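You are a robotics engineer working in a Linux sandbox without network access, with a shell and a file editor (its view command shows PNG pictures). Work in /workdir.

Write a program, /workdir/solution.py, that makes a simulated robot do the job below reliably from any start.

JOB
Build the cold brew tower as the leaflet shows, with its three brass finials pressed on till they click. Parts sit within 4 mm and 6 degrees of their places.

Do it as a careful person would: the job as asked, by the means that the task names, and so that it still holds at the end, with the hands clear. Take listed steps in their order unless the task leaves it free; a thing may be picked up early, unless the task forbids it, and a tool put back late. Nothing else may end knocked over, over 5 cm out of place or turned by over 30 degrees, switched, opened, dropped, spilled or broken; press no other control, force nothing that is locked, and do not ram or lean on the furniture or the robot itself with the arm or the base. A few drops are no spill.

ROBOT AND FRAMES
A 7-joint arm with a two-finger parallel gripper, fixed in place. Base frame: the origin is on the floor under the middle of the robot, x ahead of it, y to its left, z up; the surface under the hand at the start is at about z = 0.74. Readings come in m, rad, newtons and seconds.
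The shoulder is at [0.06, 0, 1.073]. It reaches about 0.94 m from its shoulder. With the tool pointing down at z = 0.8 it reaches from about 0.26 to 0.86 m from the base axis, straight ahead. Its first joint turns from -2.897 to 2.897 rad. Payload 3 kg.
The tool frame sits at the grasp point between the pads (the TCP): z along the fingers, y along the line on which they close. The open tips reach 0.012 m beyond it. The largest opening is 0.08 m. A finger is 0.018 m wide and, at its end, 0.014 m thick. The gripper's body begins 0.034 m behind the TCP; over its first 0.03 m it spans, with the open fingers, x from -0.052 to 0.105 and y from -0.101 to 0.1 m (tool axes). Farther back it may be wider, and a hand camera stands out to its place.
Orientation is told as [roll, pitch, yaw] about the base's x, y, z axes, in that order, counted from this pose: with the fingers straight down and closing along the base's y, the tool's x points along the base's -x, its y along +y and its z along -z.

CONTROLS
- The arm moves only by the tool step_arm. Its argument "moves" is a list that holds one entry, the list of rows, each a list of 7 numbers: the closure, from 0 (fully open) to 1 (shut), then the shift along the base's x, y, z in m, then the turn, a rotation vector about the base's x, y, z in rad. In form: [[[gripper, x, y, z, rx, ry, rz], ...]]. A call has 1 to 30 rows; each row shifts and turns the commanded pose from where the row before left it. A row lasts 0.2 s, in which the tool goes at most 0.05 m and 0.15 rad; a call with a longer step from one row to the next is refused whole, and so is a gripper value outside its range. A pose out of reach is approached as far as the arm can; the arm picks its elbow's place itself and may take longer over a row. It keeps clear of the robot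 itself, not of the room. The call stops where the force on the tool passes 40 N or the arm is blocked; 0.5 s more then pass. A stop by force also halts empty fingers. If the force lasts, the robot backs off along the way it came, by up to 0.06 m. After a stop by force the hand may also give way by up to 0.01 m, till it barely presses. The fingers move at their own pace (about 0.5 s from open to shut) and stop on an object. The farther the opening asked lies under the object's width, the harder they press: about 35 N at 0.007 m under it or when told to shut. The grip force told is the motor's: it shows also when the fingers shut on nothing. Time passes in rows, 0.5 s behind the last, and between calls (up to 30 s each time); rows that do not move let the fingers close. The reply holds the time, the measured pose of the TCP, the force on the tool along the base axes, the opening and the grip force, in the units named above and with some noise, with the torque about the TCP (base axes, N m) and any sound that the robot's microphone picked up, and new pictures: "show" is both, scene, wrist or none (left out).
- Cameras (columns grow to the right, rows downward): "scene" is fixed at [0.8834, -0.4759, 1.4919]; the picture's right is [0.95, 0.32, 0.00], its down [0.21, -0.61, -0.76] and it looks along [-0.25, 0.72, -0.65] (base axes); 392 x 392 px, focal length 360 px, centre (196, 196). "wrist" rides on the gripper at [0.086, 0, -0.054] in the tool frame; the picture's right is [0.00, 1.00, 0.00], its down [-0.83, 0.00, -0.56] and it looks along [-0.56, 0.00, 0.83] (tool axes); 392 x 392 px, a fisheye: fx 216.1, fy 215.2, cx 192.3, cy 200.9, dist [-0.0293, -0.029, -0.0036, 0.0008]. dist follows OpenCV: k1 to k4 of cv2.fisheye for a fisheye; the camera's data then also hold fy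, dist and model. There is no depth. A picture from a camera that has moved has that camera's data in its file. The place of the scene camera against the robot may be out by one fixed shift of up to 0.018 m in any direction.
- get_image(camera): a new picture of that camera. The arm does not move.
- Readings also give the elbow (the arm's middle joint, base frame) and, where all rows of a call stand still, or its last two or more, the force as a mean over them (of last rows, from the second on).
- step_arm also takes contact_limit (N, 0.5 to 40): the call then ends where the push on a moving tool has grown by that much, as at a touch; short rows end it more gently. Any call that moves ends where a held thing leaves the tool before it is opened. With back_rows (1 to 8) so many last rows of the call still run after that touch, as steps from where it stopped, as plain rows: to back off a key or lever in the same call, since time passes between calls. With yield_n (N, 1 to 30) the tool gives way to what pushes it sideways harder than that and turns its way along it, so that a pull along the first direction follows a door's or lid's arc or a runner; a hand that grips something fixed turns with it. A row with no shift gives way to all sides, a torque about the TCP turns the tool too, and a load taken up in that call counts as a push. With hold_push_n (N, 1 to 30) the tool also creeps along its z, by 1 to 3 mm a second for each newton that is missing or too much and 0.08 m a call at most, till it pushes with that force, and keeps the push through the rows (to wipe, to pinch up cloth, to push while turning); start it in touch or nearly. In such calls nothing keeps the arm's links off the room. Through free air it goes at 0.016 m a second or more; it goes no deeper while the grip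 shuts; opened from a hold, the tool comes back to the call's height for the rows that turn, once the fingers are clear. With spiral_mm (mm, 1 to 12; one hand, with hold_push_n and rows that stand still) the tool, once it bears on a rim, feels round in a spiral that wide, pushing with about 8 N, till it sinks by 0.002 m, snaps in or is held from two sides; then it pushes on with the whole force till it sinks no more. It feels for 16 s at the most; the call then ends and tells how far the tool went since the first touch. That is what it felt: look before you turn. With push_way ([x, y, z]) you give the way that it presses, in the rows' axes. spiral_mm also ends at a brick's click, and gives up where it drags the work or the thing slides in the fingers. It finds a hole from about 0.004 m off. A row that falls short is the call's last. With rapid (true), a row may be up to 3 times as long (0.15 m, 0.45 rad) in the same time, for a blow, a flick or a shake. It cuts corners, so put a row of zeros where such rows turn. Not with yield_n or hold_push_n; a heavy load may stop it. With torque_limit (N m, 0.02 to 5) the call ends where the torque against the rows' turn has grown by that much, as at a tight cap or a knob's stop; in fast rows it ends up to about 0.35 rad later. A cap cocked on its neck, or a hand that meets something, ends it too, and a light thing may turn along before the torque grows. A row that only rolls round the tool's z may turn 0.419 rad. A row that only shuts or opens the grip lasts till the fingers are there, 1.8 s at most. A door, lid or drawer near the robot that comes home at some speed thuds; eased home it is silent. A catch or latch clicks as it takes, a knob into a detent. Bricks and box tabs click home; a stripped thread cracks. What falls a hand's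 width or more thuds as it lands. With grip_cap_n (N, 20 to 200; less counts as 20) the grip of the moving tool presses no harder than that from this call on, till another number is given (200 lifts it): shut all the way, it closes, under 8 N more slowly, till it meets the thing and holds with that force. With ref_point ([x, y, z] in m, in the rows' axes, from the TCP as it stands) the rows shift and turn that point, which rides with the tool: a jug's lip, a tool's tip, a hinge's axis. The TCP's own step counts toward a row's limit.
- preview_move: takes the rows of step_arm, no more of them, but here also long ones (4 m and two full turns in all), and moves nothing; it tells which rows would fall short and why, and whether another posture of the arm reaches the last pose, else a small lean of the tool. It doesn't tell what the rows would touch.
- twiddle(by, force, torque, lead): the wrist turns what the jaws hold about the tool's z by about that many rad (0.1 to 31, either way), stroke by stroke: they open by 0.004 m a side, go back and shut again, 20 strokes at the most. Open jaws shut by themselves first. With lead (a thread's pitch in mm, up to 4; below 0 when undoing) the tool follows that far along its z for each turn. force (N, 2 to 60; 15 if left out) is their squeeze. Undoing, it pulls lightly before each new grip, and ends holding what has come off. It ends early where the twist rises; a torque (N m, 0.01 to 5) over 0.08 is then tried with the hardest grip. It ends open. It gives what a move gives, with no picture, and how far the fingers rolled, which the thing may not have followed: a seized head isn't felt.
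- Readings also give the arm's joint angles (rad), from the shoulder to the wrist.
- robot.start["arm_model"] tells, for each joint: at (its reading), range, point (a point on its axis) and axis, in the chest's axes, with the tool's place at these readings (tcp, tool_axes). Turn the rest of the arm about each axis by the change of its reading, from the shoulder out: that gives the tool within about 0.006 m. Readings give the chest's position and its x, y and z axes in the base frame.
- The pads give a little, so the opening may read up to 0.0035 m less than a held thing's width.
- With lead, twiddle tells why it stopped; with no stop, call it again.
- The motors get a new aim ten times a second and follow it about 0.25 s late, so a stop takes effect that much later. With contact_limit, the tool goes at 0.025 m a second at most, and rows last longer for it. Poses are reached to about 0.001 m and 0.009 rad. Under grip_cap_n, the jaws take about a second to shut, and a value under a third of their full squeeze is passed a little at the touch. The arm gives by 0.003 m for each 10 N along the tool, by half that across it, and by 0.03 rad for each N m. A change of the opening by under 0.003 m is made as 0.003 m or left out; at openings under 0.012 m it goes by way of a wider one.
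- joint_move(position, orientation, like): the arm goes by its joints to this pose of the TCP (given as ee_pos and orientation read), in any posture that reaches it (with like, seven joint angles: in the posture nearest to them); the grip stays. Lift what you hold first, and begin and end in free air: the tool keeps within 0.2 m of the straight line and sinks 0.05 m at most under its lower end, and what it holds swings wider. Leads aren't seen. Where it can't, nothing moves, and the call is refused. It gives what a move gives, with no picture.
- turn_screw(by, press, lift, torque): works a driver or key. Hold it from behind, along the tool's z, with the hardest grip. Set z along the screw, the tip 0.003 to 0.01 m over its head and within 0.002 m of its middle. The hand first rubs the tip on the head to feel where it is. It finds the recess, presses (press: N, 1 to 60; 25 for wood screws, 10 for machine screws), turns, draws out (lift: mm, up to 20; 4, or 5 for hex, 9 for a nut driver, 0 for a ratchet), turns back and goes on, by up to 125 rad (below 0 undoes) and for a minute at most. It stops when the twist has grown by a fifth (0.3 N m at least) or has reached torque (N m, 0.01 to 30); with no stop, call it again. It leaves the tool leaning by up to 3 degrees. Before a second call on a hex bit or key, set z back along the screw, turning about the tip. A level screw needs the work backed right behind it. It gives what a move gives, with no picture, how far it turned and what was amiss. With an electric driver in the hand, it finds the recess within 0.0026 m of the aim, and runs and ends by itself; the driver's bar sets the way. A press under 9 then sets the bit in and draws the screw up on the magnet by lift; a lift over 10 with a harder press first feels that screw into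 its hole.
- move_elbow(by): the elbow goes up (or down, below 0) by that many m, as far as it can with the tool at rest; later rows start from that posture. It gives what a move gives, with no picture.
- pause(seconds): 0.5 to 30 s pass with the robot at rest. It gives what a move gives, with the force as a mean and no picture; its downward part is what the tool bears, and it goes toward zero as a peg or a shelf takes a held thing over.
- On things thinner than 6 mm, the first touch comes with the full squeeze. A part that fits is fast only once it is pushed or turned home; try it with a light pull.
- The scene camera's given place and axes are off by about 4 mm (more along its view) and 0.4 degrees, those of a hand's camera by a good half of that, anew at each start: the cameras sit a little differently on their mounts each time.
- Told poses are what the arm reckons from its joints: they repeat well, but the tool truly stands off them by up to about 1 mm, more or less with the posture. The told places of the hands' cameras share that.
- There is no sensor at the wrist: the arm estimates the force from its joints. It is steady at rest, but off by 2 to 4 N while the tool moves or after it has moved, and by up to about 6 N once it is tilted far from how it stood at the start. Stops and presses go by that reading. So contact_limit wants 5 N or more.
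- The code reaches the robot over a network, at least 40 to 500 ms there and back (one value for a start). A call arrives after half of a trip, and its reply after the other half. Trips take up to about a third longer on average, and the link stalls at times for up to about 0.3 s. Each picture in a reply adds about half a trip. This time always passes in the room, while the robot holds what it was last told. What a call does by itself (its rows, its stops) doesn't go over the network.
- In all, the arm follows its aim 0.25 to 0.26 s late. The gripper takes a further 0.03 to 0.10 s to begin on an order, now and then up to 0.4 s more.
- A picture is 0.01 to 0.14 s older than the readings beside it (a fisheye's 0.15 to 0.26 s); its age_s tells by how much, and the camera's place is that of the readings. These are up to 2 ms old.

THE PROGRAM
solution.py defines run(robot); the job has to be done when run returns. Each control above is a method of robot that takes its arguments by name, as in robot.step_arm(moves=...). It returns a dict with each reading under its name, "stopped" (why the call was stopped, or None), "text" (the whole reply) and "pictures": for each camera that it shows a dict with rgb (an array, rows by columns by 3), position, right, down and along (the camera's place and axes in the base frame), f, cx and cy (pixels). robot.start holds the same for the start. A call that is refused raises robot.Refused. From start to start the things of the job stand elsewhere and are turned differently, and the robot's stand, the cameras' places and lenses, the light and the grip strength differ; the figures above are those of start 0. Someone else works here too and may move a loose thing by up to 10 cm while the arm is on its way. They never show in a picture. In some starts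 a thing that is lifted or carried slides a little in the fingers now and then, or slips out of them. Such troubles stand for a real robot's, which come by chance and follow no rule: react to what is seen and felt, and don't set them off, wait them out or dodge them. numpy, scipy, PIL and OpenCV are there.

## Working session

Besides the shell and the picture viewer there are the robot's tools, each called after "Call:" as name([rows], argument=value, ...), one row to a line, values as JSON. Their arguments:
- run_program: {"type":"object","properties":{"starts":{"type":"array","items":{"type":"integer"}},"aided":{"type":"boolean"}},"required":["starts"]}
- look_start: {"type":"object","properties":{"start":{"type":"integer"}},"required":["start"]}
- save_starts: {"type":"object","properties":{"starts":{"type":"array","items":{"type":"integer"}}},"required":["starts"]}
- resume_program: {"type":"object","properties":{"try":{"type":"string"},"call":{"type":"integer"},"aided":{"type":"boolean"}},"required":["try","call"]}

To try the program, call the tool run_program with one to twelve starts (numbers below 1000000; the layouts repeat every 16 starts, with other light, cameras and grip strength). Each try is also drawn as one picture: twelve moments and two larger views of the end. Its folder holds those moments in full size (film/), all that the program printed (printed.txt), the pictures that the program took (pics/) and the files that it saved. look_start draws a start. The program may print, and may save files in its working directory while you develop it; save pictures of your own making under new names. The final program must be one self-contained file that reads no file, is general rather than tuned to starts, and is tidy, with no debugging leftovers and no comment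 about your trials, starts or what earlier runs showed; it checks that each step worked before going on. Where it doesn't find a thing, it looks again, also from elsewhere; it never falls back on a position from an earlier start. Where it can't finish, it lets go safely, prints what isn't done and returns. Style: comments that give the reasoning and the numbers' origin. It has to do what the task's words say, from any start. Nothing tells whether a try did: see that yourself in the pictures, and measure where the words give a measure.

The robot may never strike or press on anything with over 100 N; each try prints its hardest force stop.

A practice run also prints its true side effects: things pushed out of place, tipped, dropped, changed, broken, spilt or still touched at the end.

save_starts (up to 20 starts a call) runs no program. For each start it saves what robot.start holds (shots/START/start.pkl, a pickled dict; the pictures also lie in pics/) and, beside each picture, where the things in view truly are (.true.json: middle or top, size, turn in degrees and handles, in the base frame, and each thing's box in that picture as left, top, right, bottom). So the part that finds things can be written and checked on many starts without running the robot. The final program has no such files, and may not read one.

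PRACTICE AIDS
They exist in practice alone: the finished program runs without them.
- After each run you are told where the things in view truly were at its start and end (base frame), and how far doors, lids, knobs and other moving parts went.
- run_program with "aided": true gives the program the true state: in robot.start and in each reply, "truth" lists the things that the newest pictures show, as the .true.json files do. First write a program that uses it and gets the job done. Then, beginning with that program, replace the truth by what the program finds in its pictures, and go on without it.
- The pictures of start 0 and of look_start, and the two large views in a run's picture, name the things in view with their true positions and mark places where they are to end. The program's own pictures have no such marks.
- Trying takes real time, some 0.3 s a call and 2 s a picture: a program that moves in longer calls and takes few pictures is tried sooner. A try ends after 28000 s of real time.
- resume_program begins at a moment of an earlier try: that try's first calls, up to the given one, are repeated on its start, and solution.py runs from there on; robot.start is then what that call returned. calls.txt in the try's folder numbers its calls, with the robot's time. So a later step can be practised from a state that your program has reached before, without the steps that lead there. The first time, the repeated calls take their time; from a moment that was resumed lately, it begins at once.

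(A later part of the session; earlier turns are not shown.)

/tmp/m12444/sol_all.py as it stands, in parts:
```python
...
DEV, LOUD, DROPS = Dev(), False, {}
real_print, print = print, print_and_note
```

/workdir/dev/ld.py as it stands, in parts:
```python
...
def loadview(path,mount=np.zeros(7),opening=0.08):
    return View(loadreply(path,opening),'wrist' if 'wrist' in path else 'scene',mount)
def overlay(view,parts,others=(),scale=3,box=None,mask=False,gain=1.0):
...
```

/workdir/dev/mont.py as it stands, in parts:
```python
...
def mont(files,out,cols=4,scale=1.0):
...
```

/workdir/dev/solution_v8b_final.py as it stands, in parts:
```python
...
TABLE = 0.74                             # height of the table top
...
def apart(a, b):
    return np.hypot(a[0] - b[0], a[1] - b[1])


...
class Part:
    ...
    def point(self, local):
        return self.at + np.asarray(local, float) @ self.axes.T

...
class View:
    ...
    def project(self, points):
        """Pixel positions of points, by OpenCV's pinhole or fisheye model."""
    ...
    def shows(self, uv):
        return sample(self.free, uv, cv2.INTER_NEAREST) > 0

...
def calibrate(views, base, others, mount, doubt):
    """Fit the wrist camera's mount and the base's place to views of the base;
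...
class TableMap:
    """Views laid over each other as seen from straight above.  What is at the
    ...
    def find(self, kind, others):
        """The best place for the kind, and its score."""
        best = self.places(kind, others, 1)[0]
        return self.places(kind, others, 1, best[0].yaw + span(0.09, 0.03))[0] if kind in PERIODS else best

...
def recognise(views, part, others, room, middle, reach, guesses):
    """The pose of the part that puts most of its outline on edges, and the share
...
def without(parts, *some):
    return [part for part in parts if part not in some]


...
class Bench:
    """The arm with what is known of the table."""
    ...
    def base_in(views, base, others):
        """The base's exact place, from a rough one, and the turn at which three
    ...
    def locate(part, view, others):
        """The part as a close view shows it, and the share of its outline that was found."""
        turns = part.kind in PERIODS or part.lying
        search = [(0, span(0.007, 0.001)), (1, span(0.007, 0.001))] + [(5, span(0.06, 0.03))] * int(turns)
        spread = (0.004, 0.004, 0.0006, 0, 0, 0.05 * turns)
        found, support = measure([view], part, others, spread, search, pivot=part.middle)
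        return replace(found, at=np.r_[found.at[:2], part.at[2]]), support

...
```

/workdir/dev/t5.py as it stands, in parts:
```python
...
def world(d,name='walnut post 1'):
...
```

```bash
cd /workdir && cat src/b_view.py; sed -n 1,60p src/d_room.py
```

```text
# --------------------------------------------------------------------------
# Pictures, and fitting the outline of a part to their edges.
# --------------------------------------------------------------------------

FINGERS_DOWN = np.diag([-1.0, 1.0, -1.0])    # tool axes at orientation [0, 0, 0]


def tool_axes(reply):
    return Rotation.from_euler("xyz", reply["orientation"]).as_matrix() @ FINGERS_DOWN


def box_corners(x, y, z):
    return np.array([[a, b, c] for a in x for b in y for c in z])


class View:
    """A picture with its camera.  mount corrects the told camera: a shift and a
    turn in the camera's own axes, and a relative change of the focal length."""

    def __init__(self, reply, camera, mount):
        self.picture = picture = reply["pictures"][camera]
        left, _, right = np.linalg.svd([picture["right"], picture["down"], picture["along"]])
        self.told_axes = left @ right
        self.rgb = np.asarray(picture["rgb"], np.float32)
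        smooth = cv2.GaussianBlur(self.rgb, (0, 0), 1.0)
        self.slopes = [cv2.Sobel(smooth, cv2.CV_32F, dx, 1 - dx, ksize=1) for dx in (1, 0)]
        self.remount(mount)
        rows, columns = np.indices(self.rgb.shape[:2])
        self.free = np.ones(rows.shape, np.uint8)
        self.free[:3] = self.free[-3:] = self.free[:, :3] = self.free[:, -3:] = 0
        if camera == "wrist":
            self.mask_hand(reply, columns - picture["cx"], rows - picture["cy"])

    def remount(self, mount):
        self.eye = self.picture["position"] + mount[:3] @ self.told_axes
        self.axes = Rotation.from_rotvec(mount[3:6]).as_matrix() @ self.told_axes
        self.focal = (1 + mount[6]) * np.array([self.picture["f"], self.picture.get("fy", self.picture["f"])])

    def mask_hand(self, reply, du, dv):
        """Blank the lens's black rim and the gripper's body, which ride with the camera
        and so keep their pixels, and the two fingers with some 2 mm round them."""
        self.free[(np.hypot(du, dv) > 210) | (dv > 144 - 0.0022 * du ** 2)] = 0
        inner = reply["opening"] / 2
        for side in (-1, 1):
            pad = box_corners((-0.011, 0.011), (inner, inner + 0.018), (-0.010, 0.014))
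            root = box_corners((-0.013, 0.013), (inner + 0.002, inner + 0.034), (-0.036,))
            corners = np.vstack([pad, root]) * [1, side, 1] @ tool_axes(reply).T + reply["ee_pos"]
            cv2.fillConvexPoly(self.free, cv2.convexHull(self.project(corners).round().astype(np.int32)), 0)

    def project(self, points):
        """Pixel positions of points, by OpenCV's pinhole or fisheye model."""
        local = (points - self.eye) @ self.axes.T
        off = np.hypot(local[..., 0], local[..., 1]) + 1e-12
        angle = np.minimum(np.arctan2(off, local[..., 2]), 1.5)
        if self.picture.get("model") == "fisheye":
            radius = angle * np.polyval([*self.picture["dist"][::-1], 1], angle ** 2)
        else:
            radius = np.tan(angle)
        centre = [self.picture["cx"], self.picture["cy"]]
        return centre + self.focal * local[..., :2] * (radius / off)[..., None]

    def shows(self, uv):
        return sample(self.free, uv, cv2.INTER_NEAREST) > 0

    def evidence(self, uv, normal):
        """Near 1 where the colour steps across the outline; near 0 on grain, which
        makes steps of under 4 levels, and on edges that run another way."""
        right, down = (sample(slope, uv) for slope in self.slopes)
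        across = ((right * normal[..., :1] + down * normal[..., 1:]) ** 2).sum(-1)
        along = (right ** 2 + down ** 2).sum(-1) - across
        return across / (across + 4 * along + 4.0 ** 2)

    def edge_near(self, uv, normal, reach):
        """Offset along each normal to the best colour step, and its strength."""
        steps = np.arange(-reach - 1, reach + 1.01, 0.5)
        line = uv[:, None] + steps[:, None] * normal[:, None]
        tangent = normal[:, None, ::-1] * [1, -1]
        profile = np.mean([sample(self.rgb, line + k * tangent) for k in (-2, -1, 0, 1, 2)], 0)
        slope = np.linalg.norm(profile[:, 2:] - profile[:, :-2], axis=2)
        before, here, after = slope[:, :-2], slope[:, 1:-1], slope[:, 2:]
        peaks = here * (here >= before) * (here >= after)
        best = np.arange(len(uv)), (peaks * np.exp(-0.5 * (steps[2:-2] / reach) ** 2)).argmax(1)
        bend = np.minimum(before - 2 * here + after, -1e-6)[best]
        refine = np.clip(0.25 * (before - after)[best] / bend, -0.5, 0.5)
        return steps[2:-2][best[1]] + refine, peaks[best]


def sample(image, uv, how=cv2.INTER_LINEAR):
    """The image's values at pixel positions given as one or two axes of points."""
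    grid = np.asarray(uv, np.float32)
    values = cv2.remap(image, grid if grid.ndim == 3 else grid[None], None, how)
    return values if grid.ndim == 3 else values[0]


def hidden(points, eye, cylinders):
    """Which points lie behind one of the upright cylinders, seen from eye."""
    x, y, r, bottom, top = cylinders.T[:, :, None]
    way = eye - points
    # The stretch of each sight line that runs at the cylinder's height, kept
    # 0.3 mm inside it so that a cylinder does not hide its own outline.
    rise = np.where(np.abs(way[:, 2]) < 1e-6, 1e-6, way[:, 2])
    ends = (np.stack([bottom + 3e-4, top - 3e-4]) - points[:, 2]) / rise
    first, last = np.maximum(ends.min(0), 0), np.minimum(ends.max(0), 1)
    dx, dy = points[:, 0] - x, points[:, 1] - y
    nearest = np.clip(-(dx * way[:, 0] + dy * way[:, 1]) / (way[:, 0] ** 2 + way[:, 1] ** 2 + 1e-12), first, last)
    return ((first < last) & (np.hypot(dx + nearest * way[:, 0], dy + nearest * way[:, 1]) < r - 3e-4)).any(0)


def visible_outline(view, part, others):
    """Outline points of the part that the view shows, in the part's frame, and
    their normals in the picture."""
    eye = (view.eye - part.at) @ part.axes
    points, tangents = part.looks.outline(eye)
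    uv = view.project(part.point(points))
    along = view.project(part.point(points + 1e-4 * tangents)) - uv
    normals = along[:, ::-1] * [1, -1] / (np.linalg.norm(along, axis=1, keepdims=True) + 1e-12)
    seen = view.shows(uv)
    seen &= ~hidden(part.point(points), view.eye, cylinders_of(o for o in others if not o.looks.clear))
    if not part.looks.clear:
        seen &= ~hidden(points, eye, np.array(part.shape.solid, float))
    return points[seen], normals[seen]


def nudged(part, change, frame, pivot):
    """The part shifted and turned about pivot; change is told in frame's axes."""
    rotation = Rotation.from_rotvec(frame @ change[3:6]).as_matrix()
    return replace(part, at=pivot + rotation @ (part.at - pivot) + frame @ change[:3], axes=rotation @ part.axes)


def fit_edges(views, others, apply, start, spread, reaches):
    """Robust Gauss-Newton fit of an outline to the edges of some views.

    apply(values) gives the part for the unknowns; spread is how far each may
    be from zero, and reaches how many pixels off an edge is sought in each round.
    Returns the values and the share of the outline that lies on an edge."""
    values, free = np.array(start, float), np.flatnonzero(spread)
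    support = 0.0
    for reach in reaches:
        part, found = apply(values), []
        for view in views:
            points, normals = visible_outline(view, part, others)
            if len(points):
                uv = view.project(part.point(points))
                offset, strength = view.edge_near(uv, normals, reach)
                found.append((view, points, normals, uv + offset[:, None] * normals, strength))
        if sum(len(f[1]) for f in found) < 12:    # two for each unknown of a pose
            return values, 0.0

        def misses(guess):
            moved = apply(guess)
            return np.concatenate([((view.project(moved.point(points)) - edge) * normals).sum(1)
                                   for view, points, normals, edge, _ in found])

        strength = np.concatenate([f[4] for f in found])
        trust = strength ** 2 / (strength ** 2 + 6.0 ** 2)    # grain alone makes steps of about 3 levels
        miss = misses(values)
        slopes = np.stack([(misses(values + 1e-5 * np.eye(len(values))[i]) - miss) / 1e-5 for i in free], 1)
        step = np.zeros(len(free))
        for _ in range(6):
            weight = trust / (1 + ((miss + slopes @ step) / (0.2 * reach)) ** 2)
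            normal = slopes.T @ (slopes * weight[:, None]) + np.diag(spread[free] ** -2)
            step = -np.linalg.solve(normal, slopes.T @ (weight * miss) + values[free] / spread[free] ** 2)
        values[free] += step
        evidence = np.concatenate([view.evidence(edge, normals) for view, _, normals, edge, _ in found])
        support = np.mean((np.abs(miss + slopes @ step) < 0.8) * evidence)
    return values, support


def try_placings(views, part, others, search, frame=np.eye(3), pivot=None):
    """Try the part shifted and turned by all combinations of the values in search, a
    list of (index, values).  Returns the three best distinct ones with their merit,
    which is by how many outline points more than chance (one in five) lie on edges."""
    pivot = part.at if pivot is None else pivot
    cells = np.indices([len(values) for _, values in search]).reshape(len(search), -1).T
    grid, merit, best = np.zeros((len(cells), 6)), np.zeros(len(cells)), []
    for column, (index, values) in enumerate(search):
        grid[:, index] = values[cells[:, column]]
    rotations = Rotation.from_rotvec(grid[:, 3:] @ frame.T).as_matrix().transpose(0, 2, 1)
    shifts = pivot + grid[:, None, :3] @ frame.T
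    for view in views:
        points, normals = visible_outline(view, part, others)
        for some in np.array_split(np.arange(len(grid)), 1 + len(grid) // 2000) if len(points) else ():
            placed = (part.point(points) - pivot) @ rotations[some] + shifts[some]
            merit[some] += (view.evidence(view.project(placed), normals) - 0.2).sum(1)
    for _ in range(3):
        best.append((merit.max(), grid[merit.argmax()]))
        merit[np.abs(cells - cells[merit.argmax()]).max(1) <= 1] = -np.inf
    return best


def measure(views, part, others, spread, search=(), frame=np.eye(3), pivot=None):
    """Find the part near where it is believed to be.

    spread holds the likely errors of its shift and turn in frame's axes (0 for
    none).  Rings lie close together, so several placings from the search get a
    fit.  Returns the corrected part and the share of its outline that was found."""
    pivot = part.at if pivot is None else pivot
    placings = try_placings(views, part, others, search, frame, pivot) if search else ()
    starts = [np.zeros(6)] + [change for _, change in placings]
    fits = [fit_edges(views, others, lambda v: nudged(part, v, frame, pivot), start, np.array(spread, float),
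                      (3, 2, 2, 1.5, 1.5)) for start in starts]
    # A fit from the believed place wins a near tie.
    values, support = fits[np.argmax([fit[1] + 0.04 * (number == 0) for number, fit in enumerate(fits)])]
    return nudged(part, values, frame, pivot), support


def in_sight(view, part, others):
    """The share of the part's outline that the view should show."""
    whole = part.looks.outline((view.eye - part.at) @ part.axes)[0]
    return len(visible_outline(view, part, others)[0]) / len(whole)


def span(reach, step):
    return np.arange(-reach, reach + step / 2, step)


def calibrate(views, base, others, mount, doubt):
    """Fit the wrist camera's mount and the base's place to views of the base;
    mount is the best guess so far, and doubt scales how far it may be out.
    Returns the mount, the base and the share of its outline that was found."""
    base = resting("base", base.at, base.yaw)

    def apply(values):
        for view in views:
            view.remount(mount + values[6:])
        return nudged(base, values, np.eye(3), base.at)

    # Each view is first matched on its own, as the mount may be off by 1 cm.
    marks = np.vstack([heading(THIRDS) * PITCH, heading(THIRDS + np.pi) * PITCH]) + 0.026 * UP
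    search = [(0, span(0.016, 0.002)), (1, span(0.016, 0.002)), (5, span(0.08, 0.04))]
    pixels = []
    for view in views:
        found, _ = measure([view], base, others, (0.01, 0.01, 0.005, 0, 0, 0.1), search)
        pixels.append(view.project(found.point(marks)))
    # The camera sits some 3 mm and 0.3 degrees off its told place.
    spread = np.r_[0.01, 0.01, 1e-6, 1e-6, 1e-6, 0.1, doubt * np.array([0.003] * 3 + [0.005] * 3 + [0.002])]

    def misses(scaled):
        points = apply(scaled * spread).point(marks)
        return np.r_[np.ravel([view.project(points) - uv for view, uv in zip(views, pixels)]), 0.2 * scaled]

    start = least_squares(misses, np.zeros(13), loss="soft_l1", f_scale=0.5).x * spread
    values, support = fit_edges(views, others, apply, start, spread, (2, 2, 1.5, 1.5))
    return mount + values[6:], apply(values), support


# --------------------------------------------------------------------------
# Where the hand may go: reach, clearance, grips and routes.
# --------------------------------------------------------------------------

WRIST_REACH = 0.708         # shoulder to wrist; the links add up to 0.719
TWISTS = (-1.85, 3.4)       # tool yaw less azimuth that the last joint allows, 0.2 to spare
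TIPS = 0.0127               # how far the fingertips reach beyond the TCP
AMPLE = 0.012               # clearance beyond which a grip gets no better
TIGHT = 0.003               # least clearance that is accepted


def cross(a, b):
    return np.array([a[1] * b[2] - a[2] * b[1], a[2] * b[0] - a[0] * b[2], a[0] * b[1] - a[1] * b[0]])


def angle_about(axis, start, end):
    return np.arctan2(cross(start, end) @ axis, start @ end)


@dataclass
class Pose:
    """A pose of the tool.  At twist 0 the camera is on the robot's side of the
    fingers; a positive pitch raises the camera and tips the fingers toward it.
    It rolls only round a lying glass; else the pads stay flat on upright sides."""
    tcp: np.ndarray
    yaw: float
    pitch: float = 0.0
    roll: float = 0.0

    @cached_property
    def axes(self):
        c, s = np.cos(self.roll), np.sin(self.roll)
        return turn(self.yaw) @ [[1, 0, 0], [0, c, -s], [0, s, c]] @ turn(0, self.pitch) @ FINGERS_DOWN

    @property
    def twist(self):
        """Counted within the last joint's travel, so it is unambiguous."""
        middle = np.mean(TWISTS)
        return middle + wrap(self.yaw - polar(self.tcp)[1] - middle)

    @property
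    def camera(self):
        return self.tcp + self.axes @ [0.086, 0, -0.054]

    def sees(self, point):
        """Whether the point is well inside the wrist picture, which ends at 0.92 rad."""
        sight = (point - self.camera) @ self.axes
        return sight @ [-0.56, 0, 0.83] > np.cos(0.72) * np.linalg.norm(sight)

    def moved(self, shift):
        return replace(self, tcp=self.tcp + shift)

    def at_height(self, z):
        return self.moved((z - self.tcp[2]) * UP)

    @cached_property
    def links(self):
        """Wrist and elbow, the wrist's cross axis and the forearm's axis, with the
        elbow at its highest.  From the arm's model: the wrist lies 0.207 behind
```

```bash
cd /workdir && sed -n 60,260p src/a_shapes.py; cat dev/t31.py; cat dev/eps.py; cat dev/r30.sh; cat runs/042_start134/calls.txt | sed -n 270,292p | cut -c1-200
```

```text
# the jaws' opening on it.  A part's frame has its origin under its middle.
# --------------------------------------------------------------------------

SPACING = 0.0015    # between outline points: about 3 px at working distance
PITCH = 0.068       # radius of the circle on which the three posts stand
PIN = 0.0049        # radius of pins, tenons and the valve needle
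POST = 0.0094       # radius of a post's wooden body


def ring(r, z, x=0.0, y=0.0):
    """Points and tangents of a level circle."""
    angles = np.linspace(0, 2 * np.pi, int(np.clip(2 * np.pi * r / SPACING, 16, 140)), False)
    return heading(angles) * r + [x, y, z], heading(angles + np.pi / 2)


def segment(a, b):
    """Points and tangents of a straight edge."""
    a, b = np.array(a, float), np.array(b, float)
    length = np.linalg.norm(b - a)
    count = int(np.clip(length / SPACING, 3, 40))
    along = (np.arange(count)[:, None] + 0.5) / count
    return a + along * (b - a), np.tile((b - a) / length, (count, 1))


@dataclass
class Shape:
    """What a kind of part looks like, what room it takes and how it is held."""
    height: float
    solid: list          # upright cylinders (x, y, r, bottom, top)
    edges: list = ()     # sharp edges, as (points, tangents)
    walls: list = ()     # cylinders (x, y, r, bottom, top) seen by their sides
    domes: list = ()     # half balls (x, y, r, z of the middle)
    width: float = 0.0   # between the pads
    tips: float = 0.0    # height of the fingertips over the part's foot
    clear: bool = False  # glass hides nothing behind it
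    lies: tuple = ()     # the leans at which it can lie on its side; flat parts do not
    fallen: object = None    # the shape that it then shows, if that is another

    @property
    def overlap(self):
        """How far the fingers reach down it, and so how far it can slide and still be held."""
        return self.height - self.tips

    @property
    def radius(self):
        return max(np.hypot(x, y) + r for x, y, r, _, _ in self.solid)

    def outline(self, eye):
        """Points and tangents of all edges and silhouettes seen from eye."""
        curves = list(self.edges)
        for x, y, r, bottom, top in self.walls:
            toward = np.arctan2(eye[1] - y, eye[0] - x)
            if apart(eye, (x, y)) > 1.3 * r:
                aside = np.arccos(r / apart(eye, (x, y)))
                for side in heading([toward - aside, toward + aside]) * r + [x, y, 0]:
                    curves.append(segment(side + bottom * UP, side + top * UP))
        for x, y, r, z in self.domes:
            sight = eye - [x, y, z]
            distance = np.linalg.norm(sight)
            axes = np.linalg.svd(sight[None])[2][[1, 2, 0]]
            points, tangents = ring(r * np.sqrt(1 - (r / distance) ** 2), 0)
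            points = points @ axes + sight * (r / distance) ** 2
            upper = points[:, 2] > 0
            curves.append((points[upper] + [x, y, z], tangents[upper] @ axes))
        return np.vstack([c[0] for c in curves]), np.vstack([c[1] for c in curves])


def post_shape(tenon, sleeve, shoulder, top):
    """A wooden body with a tenon or a brass sleeve below and a chamfered pin on top.
    It is held by the top 18 mm of its wood, which keeps the palm over the pin."""
    walls = [(0, 0, POST, tenon, shoulder), (0, 0, PIN, shoulder, top - 0.0015)]
    rings = {(POST, tenon), (POST, sleeve), (POST, shoulder), (PIN, shoulder), (PIN, top - 0.0015), (0.0034, top)}
    if tenon:
        walls.append((0, 0, PIN, 0.001, tenon))
        rings.add((PIN, 0.001))
    return Shape(top, walls + [(0, 0, 0.0034, 0, top)], [ring(*size) for size in sorted(rings)], walls,
                 width=2 * POST, tips=shoulder - 0.018, lies=(np.pi / 2,))


def lid_shape(r, hole):
    """A flange of 9 mm on a plug; the fingertips stay just over the flange's edge."""
    flange = (0, 0, r, 0.007, 0.016)
    edges = [ring(r, 0.016), ring(r, 0.007), ring(hole, 0.016), ring(r - 0.004, 0), ring(hole, 0)]
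    return Shape(0.016, [flange, (0, 0, r - 0.004, 0, 0.007)], edges, [flange], width=2 * r, tips=0.0075)


def glass_shape(r, height, band, foot):
    """A glass with walls of 3 mm and a coloured band, maybe on a narrower foot, onto
    which it can tip when it lies.  Seen through both walls it is all but opaque.
    The fingers reach 38 mm down it, of the 46 that they stand out from the palm."""
    body, under = (0, 0, r, foot, height), [(0, 0, 0.022, 0, foot)] * (foot > 0)
    edges = [ring(r, band - 0.0022), ring(r, band + 0.0022), ring(r, height), ring(r - 0.003, height)]
    glass = Shape(height, [body, *under], edges, [body], width=2 * r, tips=max(height - 0.038, foot + 0.005),
                  clear=True, lies=(np.pi / 2, *(np.arctan2(foot, r - 0.022) for _ in under)))
    bottoms = [ring(radius, bottom) for _, _, radius, bottom, _ in glass.solid]
    return replace(glass, fallen=replace(glass, edges=glass.edges + bottoms, walls=glass.solid, clear=False))


def filter_shape():
    """A disc with a stem.  The disc's lower edge is lost in its shadow unless it
    lies, which it does on the disc's rim and the stem's end."""
    shape = Shape(0.080, [(0, 0, 0.0185, 0, 0.0048), (0, 0, 0.004, 0, 0.080)],
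                  [ring(0.0185, 0.0048), ring(0.004, 0.0048), ring(0.0038, 0.080)], [(0, 0, 0.004, 0.005, 0.079)],
                  width=0.008, tips=0.056, lies=(1.76,))
    return replace(shape, fallen=replace(shape, edges=shape.edges + [ring(0.0185, 0)]))


def shelf_shape():
    """A ring with three arms 30 mm wide, each with a hole for a pin."""
    top, outer, half = 0.012, 0.0405, 0.015
    edges, solid = [ring(0.0235, top)], [(0, 0, outer, 0, top)]
    rim, rim_tangents = ring(outer, top)
    bare = np.abs(wrap(np.arctan2(rim[:, 1], rim[:, 0]), THIRDS[1])) > 0.45
    edges.append((rim[bare], rim_tangents[bare]))
    for way, across in zip(heading(THIRDS), heading(THIRDS + np.pi / 2)):
        end, end_tangents = ring(half, top, *way[:2] * (PITCH - 0.0006))
        beyond = end @ way > PITCH
        edges += [ring(0.006, top, *way[:2] * PITCH), (end[beyond], end_tangents[beyond])]
        for side in (-half * across + top * UP, half * across + top * UP):
            edges.append(segment(side + outer * way, side + PITCH * way))
        solid += [(*way[:2] * r, half, 0, top) for r in (0.043, 0.055, PITCH)]
    return Shape(top, solid, edges, width=2 * half, tips=0.002)


def rack_shape():
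    """A board of 200 by 100 by 24 mm, filled with ever smaller cylinders."""
    corners = np.array([[x * 0.1, y * 0.05, 0.024] for x, y in ((1, 1), (-1, 1), (-1, -1), (1, -1))])
    grids = ((0.051, np.linspace(-0.05, 0.05, 5), (0,)),
             (0.026, (-0.075, 0.075), (-0.025, 0, 0.025)),
             (0.011, (-0.091, 0.091), (-0.041, 0.041)))
    return Shape(0.024, [(x, y, r, 0, 0.024) for r, xs, ys in grids for x in xs for y in ys],
                 [segment(corners[i - 1], corners[i]) for i in range(4)])


# Places in the rack's frame: walnut posts and needle in one row at 50 mm,
# beech posts in a second row between them.  z is each part's foot.
RACK_PLACES = ([("walnut post", (x, 0.025, 0.008)) for x in (0.025, -0.025, -0.075)]
               + [("beech post", (x, -0.025, 0.024)) for x in (0.05, 0.0, -0.05)]
               + [("needle", (0.075, 0.025, 0.006))])

SHAPES = {
    "base": Shape(0.026, [(0, 0, 0.09, 0.004, 0.026)],
                  [ring(0.09, 0.026), ring(0.09, 0.004), ring(0.03, 0.026)]
                  + [ring(0.0052, 0.026, *way[:2] * PITCH) for way in heading(THIRDS)]),
    "rack": rack_shape(),
    "walnut post": post_shape(0.016, 0.016, 0.136, 0.162),
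    "beech post": post_shape(0.0, 0.015, 0.100, 0.122),
    "needle": Shape(0.105, [(0, 0, PIN, 0.0023, 0.104), (0, 0, 0.003, 0, 0.105)],
                    [ring(0.0039, 0.105), ring(PIN, 0.0023)], [(0, 0, PIN, 0.0023, 0.104)],
                    width=2 * PIN, tips=0.075, lies=(np.pi / 2,)),
    "coaster": Shape(0.016, [(0, 0, 0.0289, 0, 0.016)],
                     [ring(0.0289, 0.016), ring(0.026, 0.016), ring(0.0289, 0.0013)],
                     [(0, 0, 0.0289, 0.001, 0.016)], width=0.058, tips=0.006),
    "carafe": glass_shape(0.025, 0.072, 0.058, 0.0),
    "grounds glass": glass_shape(0.027, 0.056, 0.046, 0.02),
    "water glass": glass_shape(0.029, 0.075, 0.065, 0.02),
    "white lid": lid_shape(0.025, 0.0079),
    "red lid": lid_shape(0.027, 0.0064),
    "blue lid": lid_shape(0.029, 0.0064),
    "filter": filter_shape(),
    "finial": Shape(0.024, [(0, 0, 0.0098, 0, 0.012), (0, 0, 0.0067, 0, 0.0205), (0, 0, 0.002, 0, 0.023)],
                    [ring(0.0098, 0.0013)], [(0, 0, 0.0098, 0.001, 0.012)], [(0, 0, 0.0095, 0.0138)],
                    width=0.0196, tips=0.002, lies=(np.pi / 2,)),
    "shelf": shelf_shape(),
    "leaflet": Shape(0.26, [(0, 0, 0, 0, 0)]),
}
PERIODS = {"base": THIRDS[1], "shelf": THIRDS[1], "rack": np.pi, "leaflet": 2 * np.pi}    # all else is round


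@dataclass(eq=False)
class Part:
    """One thing on the table and where it is believed to be."""
    kind: str
    at: np.ndarray
    axes: np.ndarray
    built: bool = False     # it is a part of the tower
    racked: bool = False    # it stands in the rack
    shape: Shape = None

    def __post_init__(self):
        self.shape = self.shape or SHAPES[self.kind]

    @property
    def yaw(self):
        return np.arctan2(-self.axes[0, 1], self.axes[1, 1])

    @property
    def lean(self):
        return np.arccos(np.clip(self.axes[2, 2], -1, 1))

    @property
    def lying(self):
        return self.lean > 0.3    # more than any seat lets a part lean

    @property
    def looks(self):
        return self.lying and self.shape.fallen or self.shape

    @property
    def middle(self):
        return self.point([0, 0, self.shape.height / 2])
"""show replays: t31.py ep:step ..."""
from rp import *
S.LOUD=False; ims=[]
for a in sys.argv[1:]:
    i,k=map(int,a.split(':')); e=E[i]; s=e['steps'][k]; room,me,others=setup(e); T=truth_of(e); V=views_of(e,s)
    mid=np.r_[(s['at'] if s['close'] else s['tcp'])[:2],TABLE]
    f,sup=recognise(V,me,others,room,mid,.1 if s['close'] else .22,[T] if s['close'] else [resting(me.kind,e["steps"][0]["tcp"],me.yaw),me])
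    print(a,e['kind'],e['run'][-12:],s['line'][:80],'\n  ',DEV.lines[-1][:260],'\n   truth',T and (T.middle.round(3).tolist(),round(T.lean,2),round(T.yaw,2),can_be(T,others,room)))
    v=V[-1]; im=overlay(v,[f]*int(sup>0)+([T] if T else []),others,scale=2,gain=min(2.5,200/np.percentile(v.rgb,98)))
    cv2.putText(im,a,(3,14),0,.5,(0,0,255),1); ims.append(im)
mont(ims,'/tmp/f.png',min(len(ims),2 if len(ims)<5 else 3))
"""search episodes of past runs: list them (python3 eps.py) and keep them in eps.pkl"""
from t5 import *
import re
HAND_TRUTH={('032_start70','carafe'):(.688,.274,1.89),('033_start200','walnut post'):(.457,.435,None),('033_start204','filter'):(.749,.284,None),
            ('033_start207','filter'):(.734,.359,None),('033_start205','grounds glass'):(.695,.404,None)}
def episodes(d):
    mount,log=pickle.load(open(d+'/log.pkl','rb')); notes=open(d+'/notes.txt').read().split('\n'); states=pickle.load(open(d+'/states.pkl','rb'))
    calls=[e for e in log if e[0]=='call']; clocks=np.array([e[1]['clock'] for e in calls])
    files=sorted(glob.glob(d+'/pics/*_wrist.png'),key=lambda f:int(os.path.basename(f).split('_')[0])); pos=np.array([json.load(open(f[:-3]+'json'))['position'] for f in files])
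    ct=np.median([(e[2]-e[3]['ee_pos'])@tool_axes(e[3]) for e in log if e[0]=='fit'],0)
    cam=np.array([np.array(e[1]['ee_pos'])+tool_axes(e[1])@ct for e in calls])
    gain=np.maximum(.002-np.linalg.norm(pos[:,None]-cam,axis=2),0); D=np.zeros((len(pos)+1,len(cam)+1))
    for j in range(len(pos)): D[j+1,1:]=np.maximum.accumulate(np.maximum(D[j,1:],D[j,:-1]+gain[j]))
    pics=[]; j,c=len(pos),len(cam)
    while j and c:
        if D[j,c]==D[j,c-1]: c-=1
        elif D[j,c]==D[j-1,c]: j-=1
        else: pics.insert(0,(clocks[c-1],files[j-1])); j-=1; c-=1
    fitsT=[(e[3]['clock'],e) for e in log if e[0]=='fit']
    out=[]; cur=None; step=None
    for l in notes:
        if m:=re.match(r'\s*\d+ === (.*) \(call',l): step=m[1]
        if re.match(r'\s*\d+ (plan|gripped|=== )',l): cur=None
        if not (m:=re.match(r'\s*(\d+) again( close)? ([a-z ]+) \[([^\]]*)\]',l)) or step not in states: continue
        t,close,kind,at=int(m[1]),bool(m[2]),m[3].strip(),np.array(m[4].split(),float)
        n=max(i for i,p in enumerate(pics) if p[0]<=t+.6)
        if cur is None or cur['kind']!=kind:
            P=[Part(*p) for p in states[step]['parts']]
            was=[Part(*e[4]) for c,e in fitsT if c<=t and e[4][0]==kind and e[1] in('ref','locate')]
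            cand=[p for p in P if p.kind==kind and (not p.built or kind=='base')]
            if not cand: continue
            me=min(cand,key=lambda p:apart(p.at,was[-1].at) if was else 0)
            cur=dict(run=d,kind=kind,n0=n,steps=[],step=step,mount=mount,me=(me.kind,me.at,me.axes,me.built,me.racked),
                     others=[(p.kind,p.at,p.axes,p.built,p.racked) for p in P if p is not me]); out.append(cur)
        use=pics[max(n-(1 if close else 2),cur['n0']):n+1]
        rep=lambda tt: calls[np.abs(clocks-tt).argmin()][1]
        cur['steps'].append(dict(t=t,close=close,at=at,views=[(f,rep(tt)['opening']) for tt,f in use],tcp=np.array(rep(pics[n][0])['ee_pos']),line=l))
    for cur in out:
        last=[s for s in cur['steps'] if s['close']]; t=cur['steps'][-1]['t']
        near=[e for c,e in fitsT if c>t and e[4][0]==cur['kind'] and e[1]=='ref' and last and np.linalg.norm(Part(*e[4]).middle-last[-1]['at'])<.012]
        cur['truth']=near[0][4] if near else None
        cur['hand']=HAND_TRUTH.get((d.split('/')[-1],cur['kind'])) if not near else None
    return out
if __name__=='__main__':
    E=[]
    for d in sorted(glob.glob('/workdir/runs/0*_start*')):
        if int(d.split('/')[-1][:3])>=27 and os.path.exists(d+'/log.pkl'): E+=episodes(d)
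    pickle.dump(E,open('eps.pkl','wb'))
    for i,e in enumerate(E):
        T=e['truth'] and Part(*e['truth'])
        if not T or T.lying: print(i,e['run'][-12:],e['kind'],'|',e['step'],len(e['steps']),'t',e['steps'][0]['t'],T and (T.middle.round(3).tolist(),round(T.lean,2)),e['hand'])
    print(len(E))
(OMP_NUM_THREADS=1 python3 t30.py 0 $1 > /tmp/o0.txt 2>&1 & OMP_NUM_THREADS=1 python3 t30.py 1 $1 > /tmp/o1.txt 2>&1; wait); cat /tmp/o0.txt /tmp/o1.txt | sort -n | cut -c1-260
270 704.5 s step_arm
271 711.3 s step_arm
272 712.7 s step_arm
273 719.9 s step_arm
274 721.2 s joint_move
275 722.6 s step_arm
276 733.0 s step_arm
277 739.8 s step_arm
278 740.7 s step_arm
279 742.5 s joint_move
280 743.9 s step_arm
281 753.0 s step_arm
282 754.4 s step_arm
283 759.4 s step_arm
284 761.8 s step_arm
285 764.4 s step_arm
286 765.7 s joint_move
287 767.2 s step_arm
288 773.2 s step_arm
289 774.6 s step_arm
290 781.3 s step_arm
291 782.7 s step_arm
292 788.8 s step_arm
```

```bash
cd /workdir/dev && cat > t60.py <<'EOF'
from t5 import *
d='/workdir/runs/042_start134/pics/'
B=world('/workdir/runs/041_start118','filter')
files=sorted(glob.glob(d+'*_wrist.png'))
print([os.path.basename(f)[:3] for f in files[:32]])
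V=[loadview(f) for f in files[1:16]]
base,_=TableMap(V,B.parts[0].at,.2).find('base',[])
near=[v for v in V if apart(v.eye,base.at)<.27 and v.shows(v.project(base.point([[0,0,.026]])))[0]]
mount,base,sup=calibrate(near,Bench.base_in(near,base,[]),[],np.zeros(7),1.0)
print(mount*1e3,base.at,sup)
V2=[loadview(f,mount) for f in files[16:22]]
mount,base,sup=calibrate(V2,base,[],mount,.5); print(mount*1e3,base.at,sup)
pickle.dump(mount,open('m134.pkl','wb'))
me=[p for p in B.parts if p.kind=='filter'][0]; others=without(B.parts,me)
for p in others: print(p.kind,p.at.round(3).tolist(),p.built,end='; ')
far=loadview(d+'282_wrist.png',mount); c=[loadview(d+'%d_wrist.png'%n,mount) for n in (284,287)]
f,s=recognise([far],me,others,B.room,np.array([.58,.05,TABLE]),.22,[me]); print(DEV.lines[-1])
g,s2=recognise(c,me,others,B.room,f.middle,.1,[f]); print(DEV.lines[-1]); print(s2,[Bench.locate(g,v,others)[1] for v in c])
ims=[overlay(far,[f],others,3,200),overlay(c[0],[f,g],others,3,200),overlay(c[1],[f,g],others,3,200)]
mont(ims,'/tmp/f.png',3)
EOF
OMP_NUM_THREADS=1 python3 t60.py
```

```text
['000', '001', '003', '004', '006', '007', '009', '010', '012', '013', '015', '018', '019', '021', '022', '024', '029', '030', '033', '037', '041', '044', '046', '048', '050', '059', '063', '066', '071', '072', '075', '084']
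[-1.006  1.768 -1.393  5.088  2.44  -1.101  0.686] [0.508 0.366 0.74 ] 0.6966263297107741
[-1.867  1.896 -0.835  3.6    1.43  -1.878 -0.016] [0.508 0.366 0.74 ] 0.8448321192793325
base [0.559, 0.354, 0.74] True; rack [0.444, 0.683, 0.74] False; beech post [0.434, 0.628, 0.764] False; beech post [0.42, 0.676, 0.764] False; beech post [0.406, 0.724, 0.764] False; needle [0.489, 0.618, 0.746] False; shelf [0.194, 0.622, 0.74] False; red lid [0.806, 0.028, 0.74] False; blue lid [0.844, 0.142, 0.74] False; water glass [0.554, 0.184, 0.74] False; finial [0.376, 0.212, 0.74] False; finial [0.304, 0.32, 0.74] False; finial [0.408, 0.292, 0.74] False; walnut post [0.58, 0.288, 0.75] True; walnut post [0.605, 0.404, 0.75] True; walnut post [0.493, 0.369, 0.75] True; coaster [0.56, 0.354, 0.762] True; carafe [0.56, 0.355, 0.774] True; white lid [0.559, 0.355, 0.84] True; shelf [0.559, 0.353, 0.886] True; grounds glass [0.56, 0.354, 0.878] True;     0   rated 22/0.44(0.606 -0.022 0.751 y-1.08 l1.76) 16/0.41(0.606 -0.022 0.751 y-1.08 l1.75) 10/0.00(0.576 0.038 0.780 y0.00 l0.00) -24/0.20(0.535 0.214 0.752 y1.37 l1.76)
    0   rated 12/0.36(0.605 -0.022 0.753 y-1.06 l1.76) 10/0.00(0.576 0.038 0.780 y0.00 l0.00) 4/0.34(0.607 -0.020 0.750 y-1.06 l1.76) -23/0.28(0.609 -0.020 0.752 y-1.06 l1.76)Traceback (most recent call last):
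  File "/workdir/dev/t60.py", line 18, in <module>
    g,s2=recognise(c,me,others,B.room,f.middle,.1,[f]); print(DEV.lines[-1]); print(s2,[Bench.locate(g,v,others)[1] for v in c])
                                                                                        ~~~~~~~~~~~~^^^^^^^^^^^^
  File "/tmp/m12875/sol_all.py", line 1842, in locate
    DEV.fit("locate", view, part, found, support, others)  #dev
    ~~~~~~~^^^^^^^^^^^^^^^^^^^^^^^^^^^^^^^^^^^^^^^^^^^^^^
  File "/tmp/m12875/sol_all.py", line 2400, in fit
    self.log.append(("fit", tag, np.array(view.picture["position"]), self.reply, pack(before), pack(after), support,
                                                                     ^^^^^^^^^^
AttributeError: 'Dev' object has no attribute 'reply'
```

View /tmp/f.png

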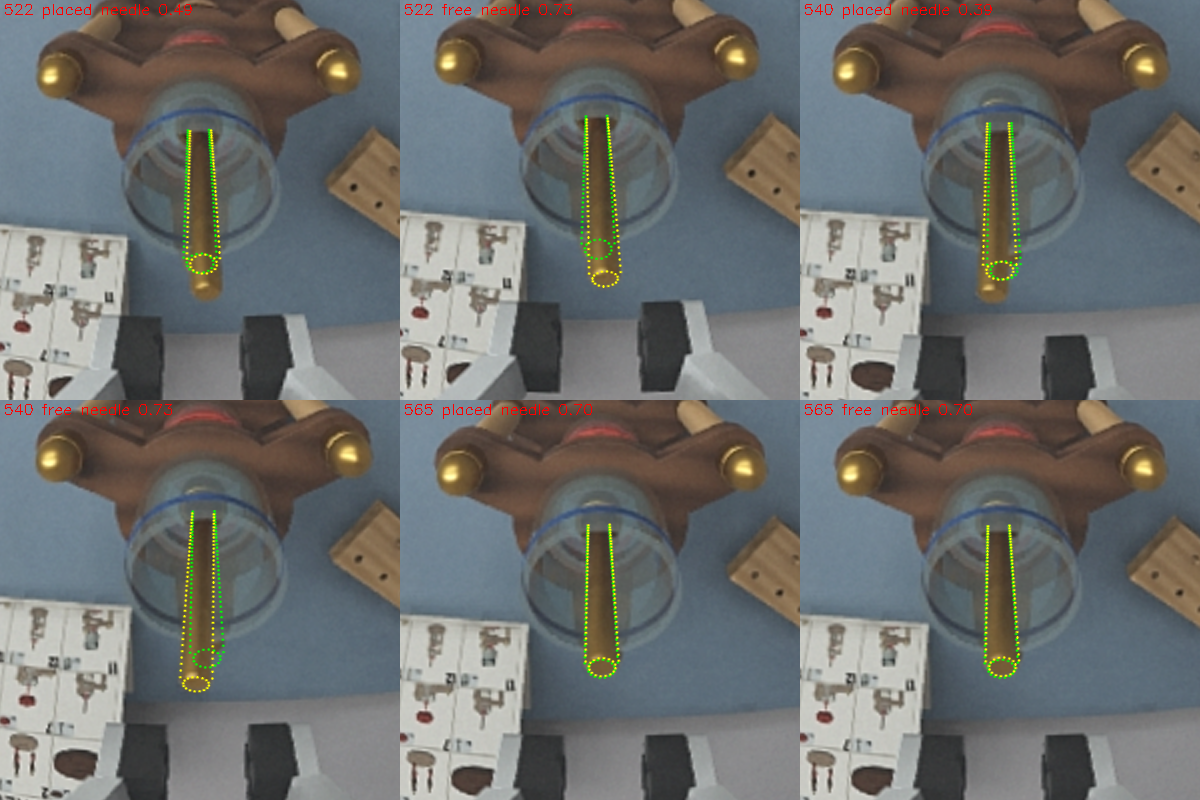

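```bash
cd /workdir/dev && sed -i 's/^d=/DEV.reply={}\nd=/' t60.py && OMP_NUM_THREADS=1 python3 t60.py | tail -2
```

```text
    0   rated 12/0.36(0.605 -0.022 0.753 y-1.06 l1.76) 10/0.00(0.576 0.038 0.780 y0.00 l0.00) 4/0.34(0.607 -0.020 0.750 y-1.06 l1.76) -23/0.28(0.609 -0.020 0.752 y-1.06 l1.76)
0.35891732379668406 [np.float64(0.3889070149963262), np.float64(0.4476736302785009)]
```

View /tmp/f.png

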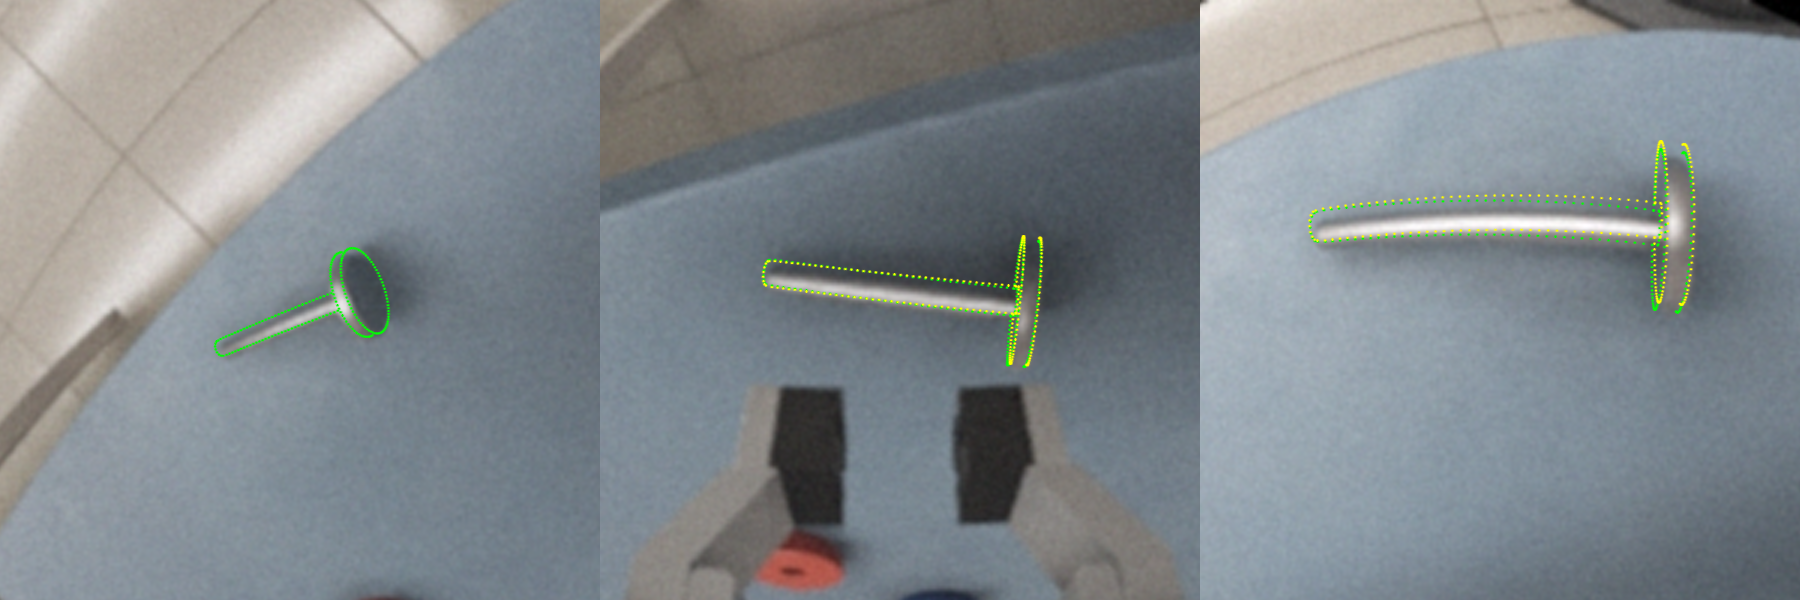

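```bash
cd /workdir/dev && cat rp.py t30.py; cp eps.pkl eps_old.pkl; OMP_NUM_THREADS=1 python3 eps.py | tail -70
```

```text
"""replay helpers for search episodes"""
from t5 import *
E=pickle.load(open('eps.pkl','rb'))
def setup(e):
    B=world(e['run'],e['step']); others=[Part(*o) for o in e['others']]
    return B.room,Part(*e['me']),others
def views_of(e,s): return [loadview(f,e['mount'],o) for f,o in s['views']]
def truth_of(e):
    if e['truth']: return Part(*e['truth'])
    if e['hand']: return resting(e['kind'],np.array([*e['hand'][:2],0]),e['hand'][2] or 0,SHAPES[e["kind"]].lies[0])
"""replay all search episodes: t30.py half [indices]"""
from rp import *
import inspect,time
new='room' in inspect.signature(recognise).parameters
idx=[int(x) for x in sys.argv[2].split(',')] if len(sys.argv)>2 else range(len(E))
for i in [i for k,i in enumerate(idx) if sys.argv[1]=='a' or k%2==int(sys.argv[1])]:
    e=E[i]; room,me,others=setup(e); T=truth_of(e); out=[]; t0=time.time()
    if e['kind'] in('base','rack'): continue
    R=lambda V,mid,reach,G: recognise(V,me,others,*([room] if new else []),mid,reach,G)
    prev=None
    for s in e['steps'][:9]:
        V=views_of(e,s); mid=np.r_[(s['at'] if s['close'] else s['tcp'])[:2],TABLE]
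        if s['close'] and not (prev and apart(prev.middle,s['at'])<.03): continue
        f,sup=R(V,prev.middle,.1,[prev]) if s['close'] else R(V,mid,.22,[resting(me.kind,e["steps"][0]["tcp"],me.yaw),me])
        prev=f if sup>=SEEN else None
        vis=T and (np.abs(T.middle-mid)[:2].max()<.2) and in_sight(V[-1],T,others)>.2
        hit=T and apart(f.middle,T.middle)<(.025 if e['hand'] else .006 if s['close'] else .015) and (e['hand'] or abs(f.lean-T.lean)<.3 and (not T.lying or abs(wrap(f.yaw-T.yaw))<.3))
        ok=sup>=(SURE if s['close'] else SEEN)
        mark=('+' if ok else 'weak') if hit else ('FALSE' if T else '?') if ok else 'MISS' if vis else '.'
        out.append(('C' if s['close'] else '')+mark+('%.2f'%sup if sup else '')+('(%.3f %.3f l%.2f y%.2f)'%(*f.middle[:2],f.lean,f.yaw) if mark in('FALSE','?') or hit and e['hand'] else ''))
    if not T or T.lying or any('+' not in o for o in out) or len(sys.argv)>2: print(i,e['run'][-7:],e['kind'],'lying' if T and T.lying else '',' '.join(out),'%.1fs'%((time.time()-t0)/max(len(out),1)),flush=True)
0 /027_start44 walnut post | walnut post 1 2 t 156 ([0.523, 0.485, 0.749], np.float64(1.57)) None
2 /027_start44 carafe | carafe 37 t 433 None None
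4 /028_start35 walnut post | walnut post 2 2 t 262 ([0.545, 0.527, 0.75], np.float64(1.57)) None
6 /028_start44 walnut post | walnut post 2 2 t 244 ([0.526, 0.477, 0.749], np.float64(1.57)) None
7 /028_start44 walnut post | walnut post 2 2 t 320 ([0.235, 0.685, 0.749], np.float64(1.57)) None
14 /028_start44 needle | needle 2 t 1454 ([0.569, 0.493, 0.745], np.float64(1.57)) None
25 /029_start55 water glass | water glass 2 t 1081 ([0.625, -0.077, 0.769], np.float64(1.57)) None
32 /031_start64 walnut post | walnut post 1 2 t 220 None None
33 /031_start64 walnut post | walnut post 2 4 t 298 ([0.414, 0.619, 0.758], np.float64(1.73)) None
37 /031_start65 walnut post | walnut post 3 3 t 648 ([0.516, 0.435, 0.76], np.float64(1.4)) None
38 /031_start66 walnut post | walnut post 1 3 t 267 None None
39 /031_start66 walnut post | walnut post 2 2 t 376 ([0.488, 0.522, 0.757], np.float64(1.75)) None
40 /031_start67 walnut post | walnut post 1 4 t 139 None None
41 /031_start67 walnut post | walnut post 2 7 t 246 None None
42 /031_start68 walnut post | walnut post 1 2 t 146 ([0.236, 0.738, 0.749], np.float64(1.57)) None
43 /031_start68 walnut post | walnut post 2 4 t 290 None None
45 /031_start69 walnut post | walnut post 2 29 t 316 None None
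46 /032_start70 carafe | carafe 2 t 351 None (0.688, 0.274, 1.89)
53 033_start200 walnut post | walnut post 2 2 t 225 None (0.457, 0.435, None)
54 033_start200 walnut post | walnut post 3 8 t 352 None (0.457, 0.435, None)
55 033_start201 walnut post | walnut post 2 2 t 264 ([0.406, 0.533, 0.75], np.float64(1.57)) None
63 033_start202 walnut post | walnut post 2 2 t 241 ([0.427, 0.494, 0.75], np.float64(1.57)) None
68 033_start202 water glass | water glass 18 t 1238 ([0.781, 0.084, 0.769], np.float64(1.57)) None
74 033_start204 walnut post | walnut post 2 2 t 188 ([0.361, 0.645, 0.75], np.float64(1.57)) None
77 033_start204 filter | filter 2 t 654 None (0.749, 0.284, None)
78 033_start205 walnut post | walnut post 2 2 t 190 ([0.57, 0.38, 0.749], np.float64(1.57)) None
80 033_start205 grounds glass | grounds glass 77 t 628 None (0.695, 0.404, None)
81 033_start206 walnut post | walnut post 2 2 t 242 ([0.327, 0.611, 0.762], np.float64(1.79)) None
82 033_start206 carafe | carafe 4 t 432 ([0.594, 0.281, 0.766], np.float64(1.57)) None
87 033_start207 walnut post | walnut post 2 2 t 233 ([0.251, 0.707, 0.75], np.float64(1.57)) None
90 033_start207 filter | filter 2 t 667 None (0.734, 0.359, None)
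92 034_start208 grounds glass | white lid 2 t 466 None None
110 034_start210 finial | finial 2 77 t 1152 None None
111 034_start211 coaster | coaster 77 t 276 None None
113 034_start212 red lid | white lid 2 t 381 None None
115 034_start212 shelf | lower shelf 53 t 495 None None
122 034_start213 needle | needle 2 t 1282 None None
130 034_start214 needle | needle 2 t 1216 ([0.34, 0.572, 0.745], np.float64(1.57)) None
134 034_start215 shelf | lower shelf 70 t 508 None None
142 /035_start88 finial | finial 3 2 t 951 ([0.511, 0.06, 0.75], np.float64(1.57)) None
143 /035_start89 carafe | carafe 2 t 385 ([0.803, 0.202, 0.765], np.float64(1.57)) None
146 /035_start89 finial | finial 1 2 t 1072 None None
148 /035_start93 carafe | carafe 2 t 354 ([0.552, 0.112, 0.765], np.float64(1.57)) None
149 /035_start93 finial | finial 1 2 t 953 ([0.532, 0.002, 0.75], np.float64(1.57)) None
150 /037_start89 finial | finial 3 2 t 1214 ([0.602, 0.09, 0.75], np.float64(1.57)) None
153 038_start105 finial | finial 1 2 t 887 ([0.584, 0.183, 0.75], np.float64(1.57)) None
156 /038_start94 filter | filter 14 t 628 ([0.619, 0.222, 0.751], np.float64(1.76)) None
162 039_start110 needle | needle 2 t 1072 None None
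163 039_start112 water glass | water glass 2 t 1030 ([0.821, 0.049, 0.769], np.float64(1.57)) None
167 039_start117 finial | finial 1 2 t 943 ([0.321, 0.307, 0.75], np.float64(1.57)) None
168 040_start110 needle | needle 8 t 1119 ([0.498, 0.526, 0.745], np.float64(1.57)) None
169 041_start118 finial | finial 3 2 t 900 ([0.283, 0.316, 0.75], np.float64(1.57)) None
171 041_start120 water glass | walnut post 1 2 t 135 ([0.73, 0.102, 0.768], np.float64(1.57)) None
172 041_start120 water glass | walnut post 1 2 t 248 ([0.325, 0.558, 0.769], np.float64(1.57)) None
174 041_start121 needle | needle 2 t 1034 None None
177
```

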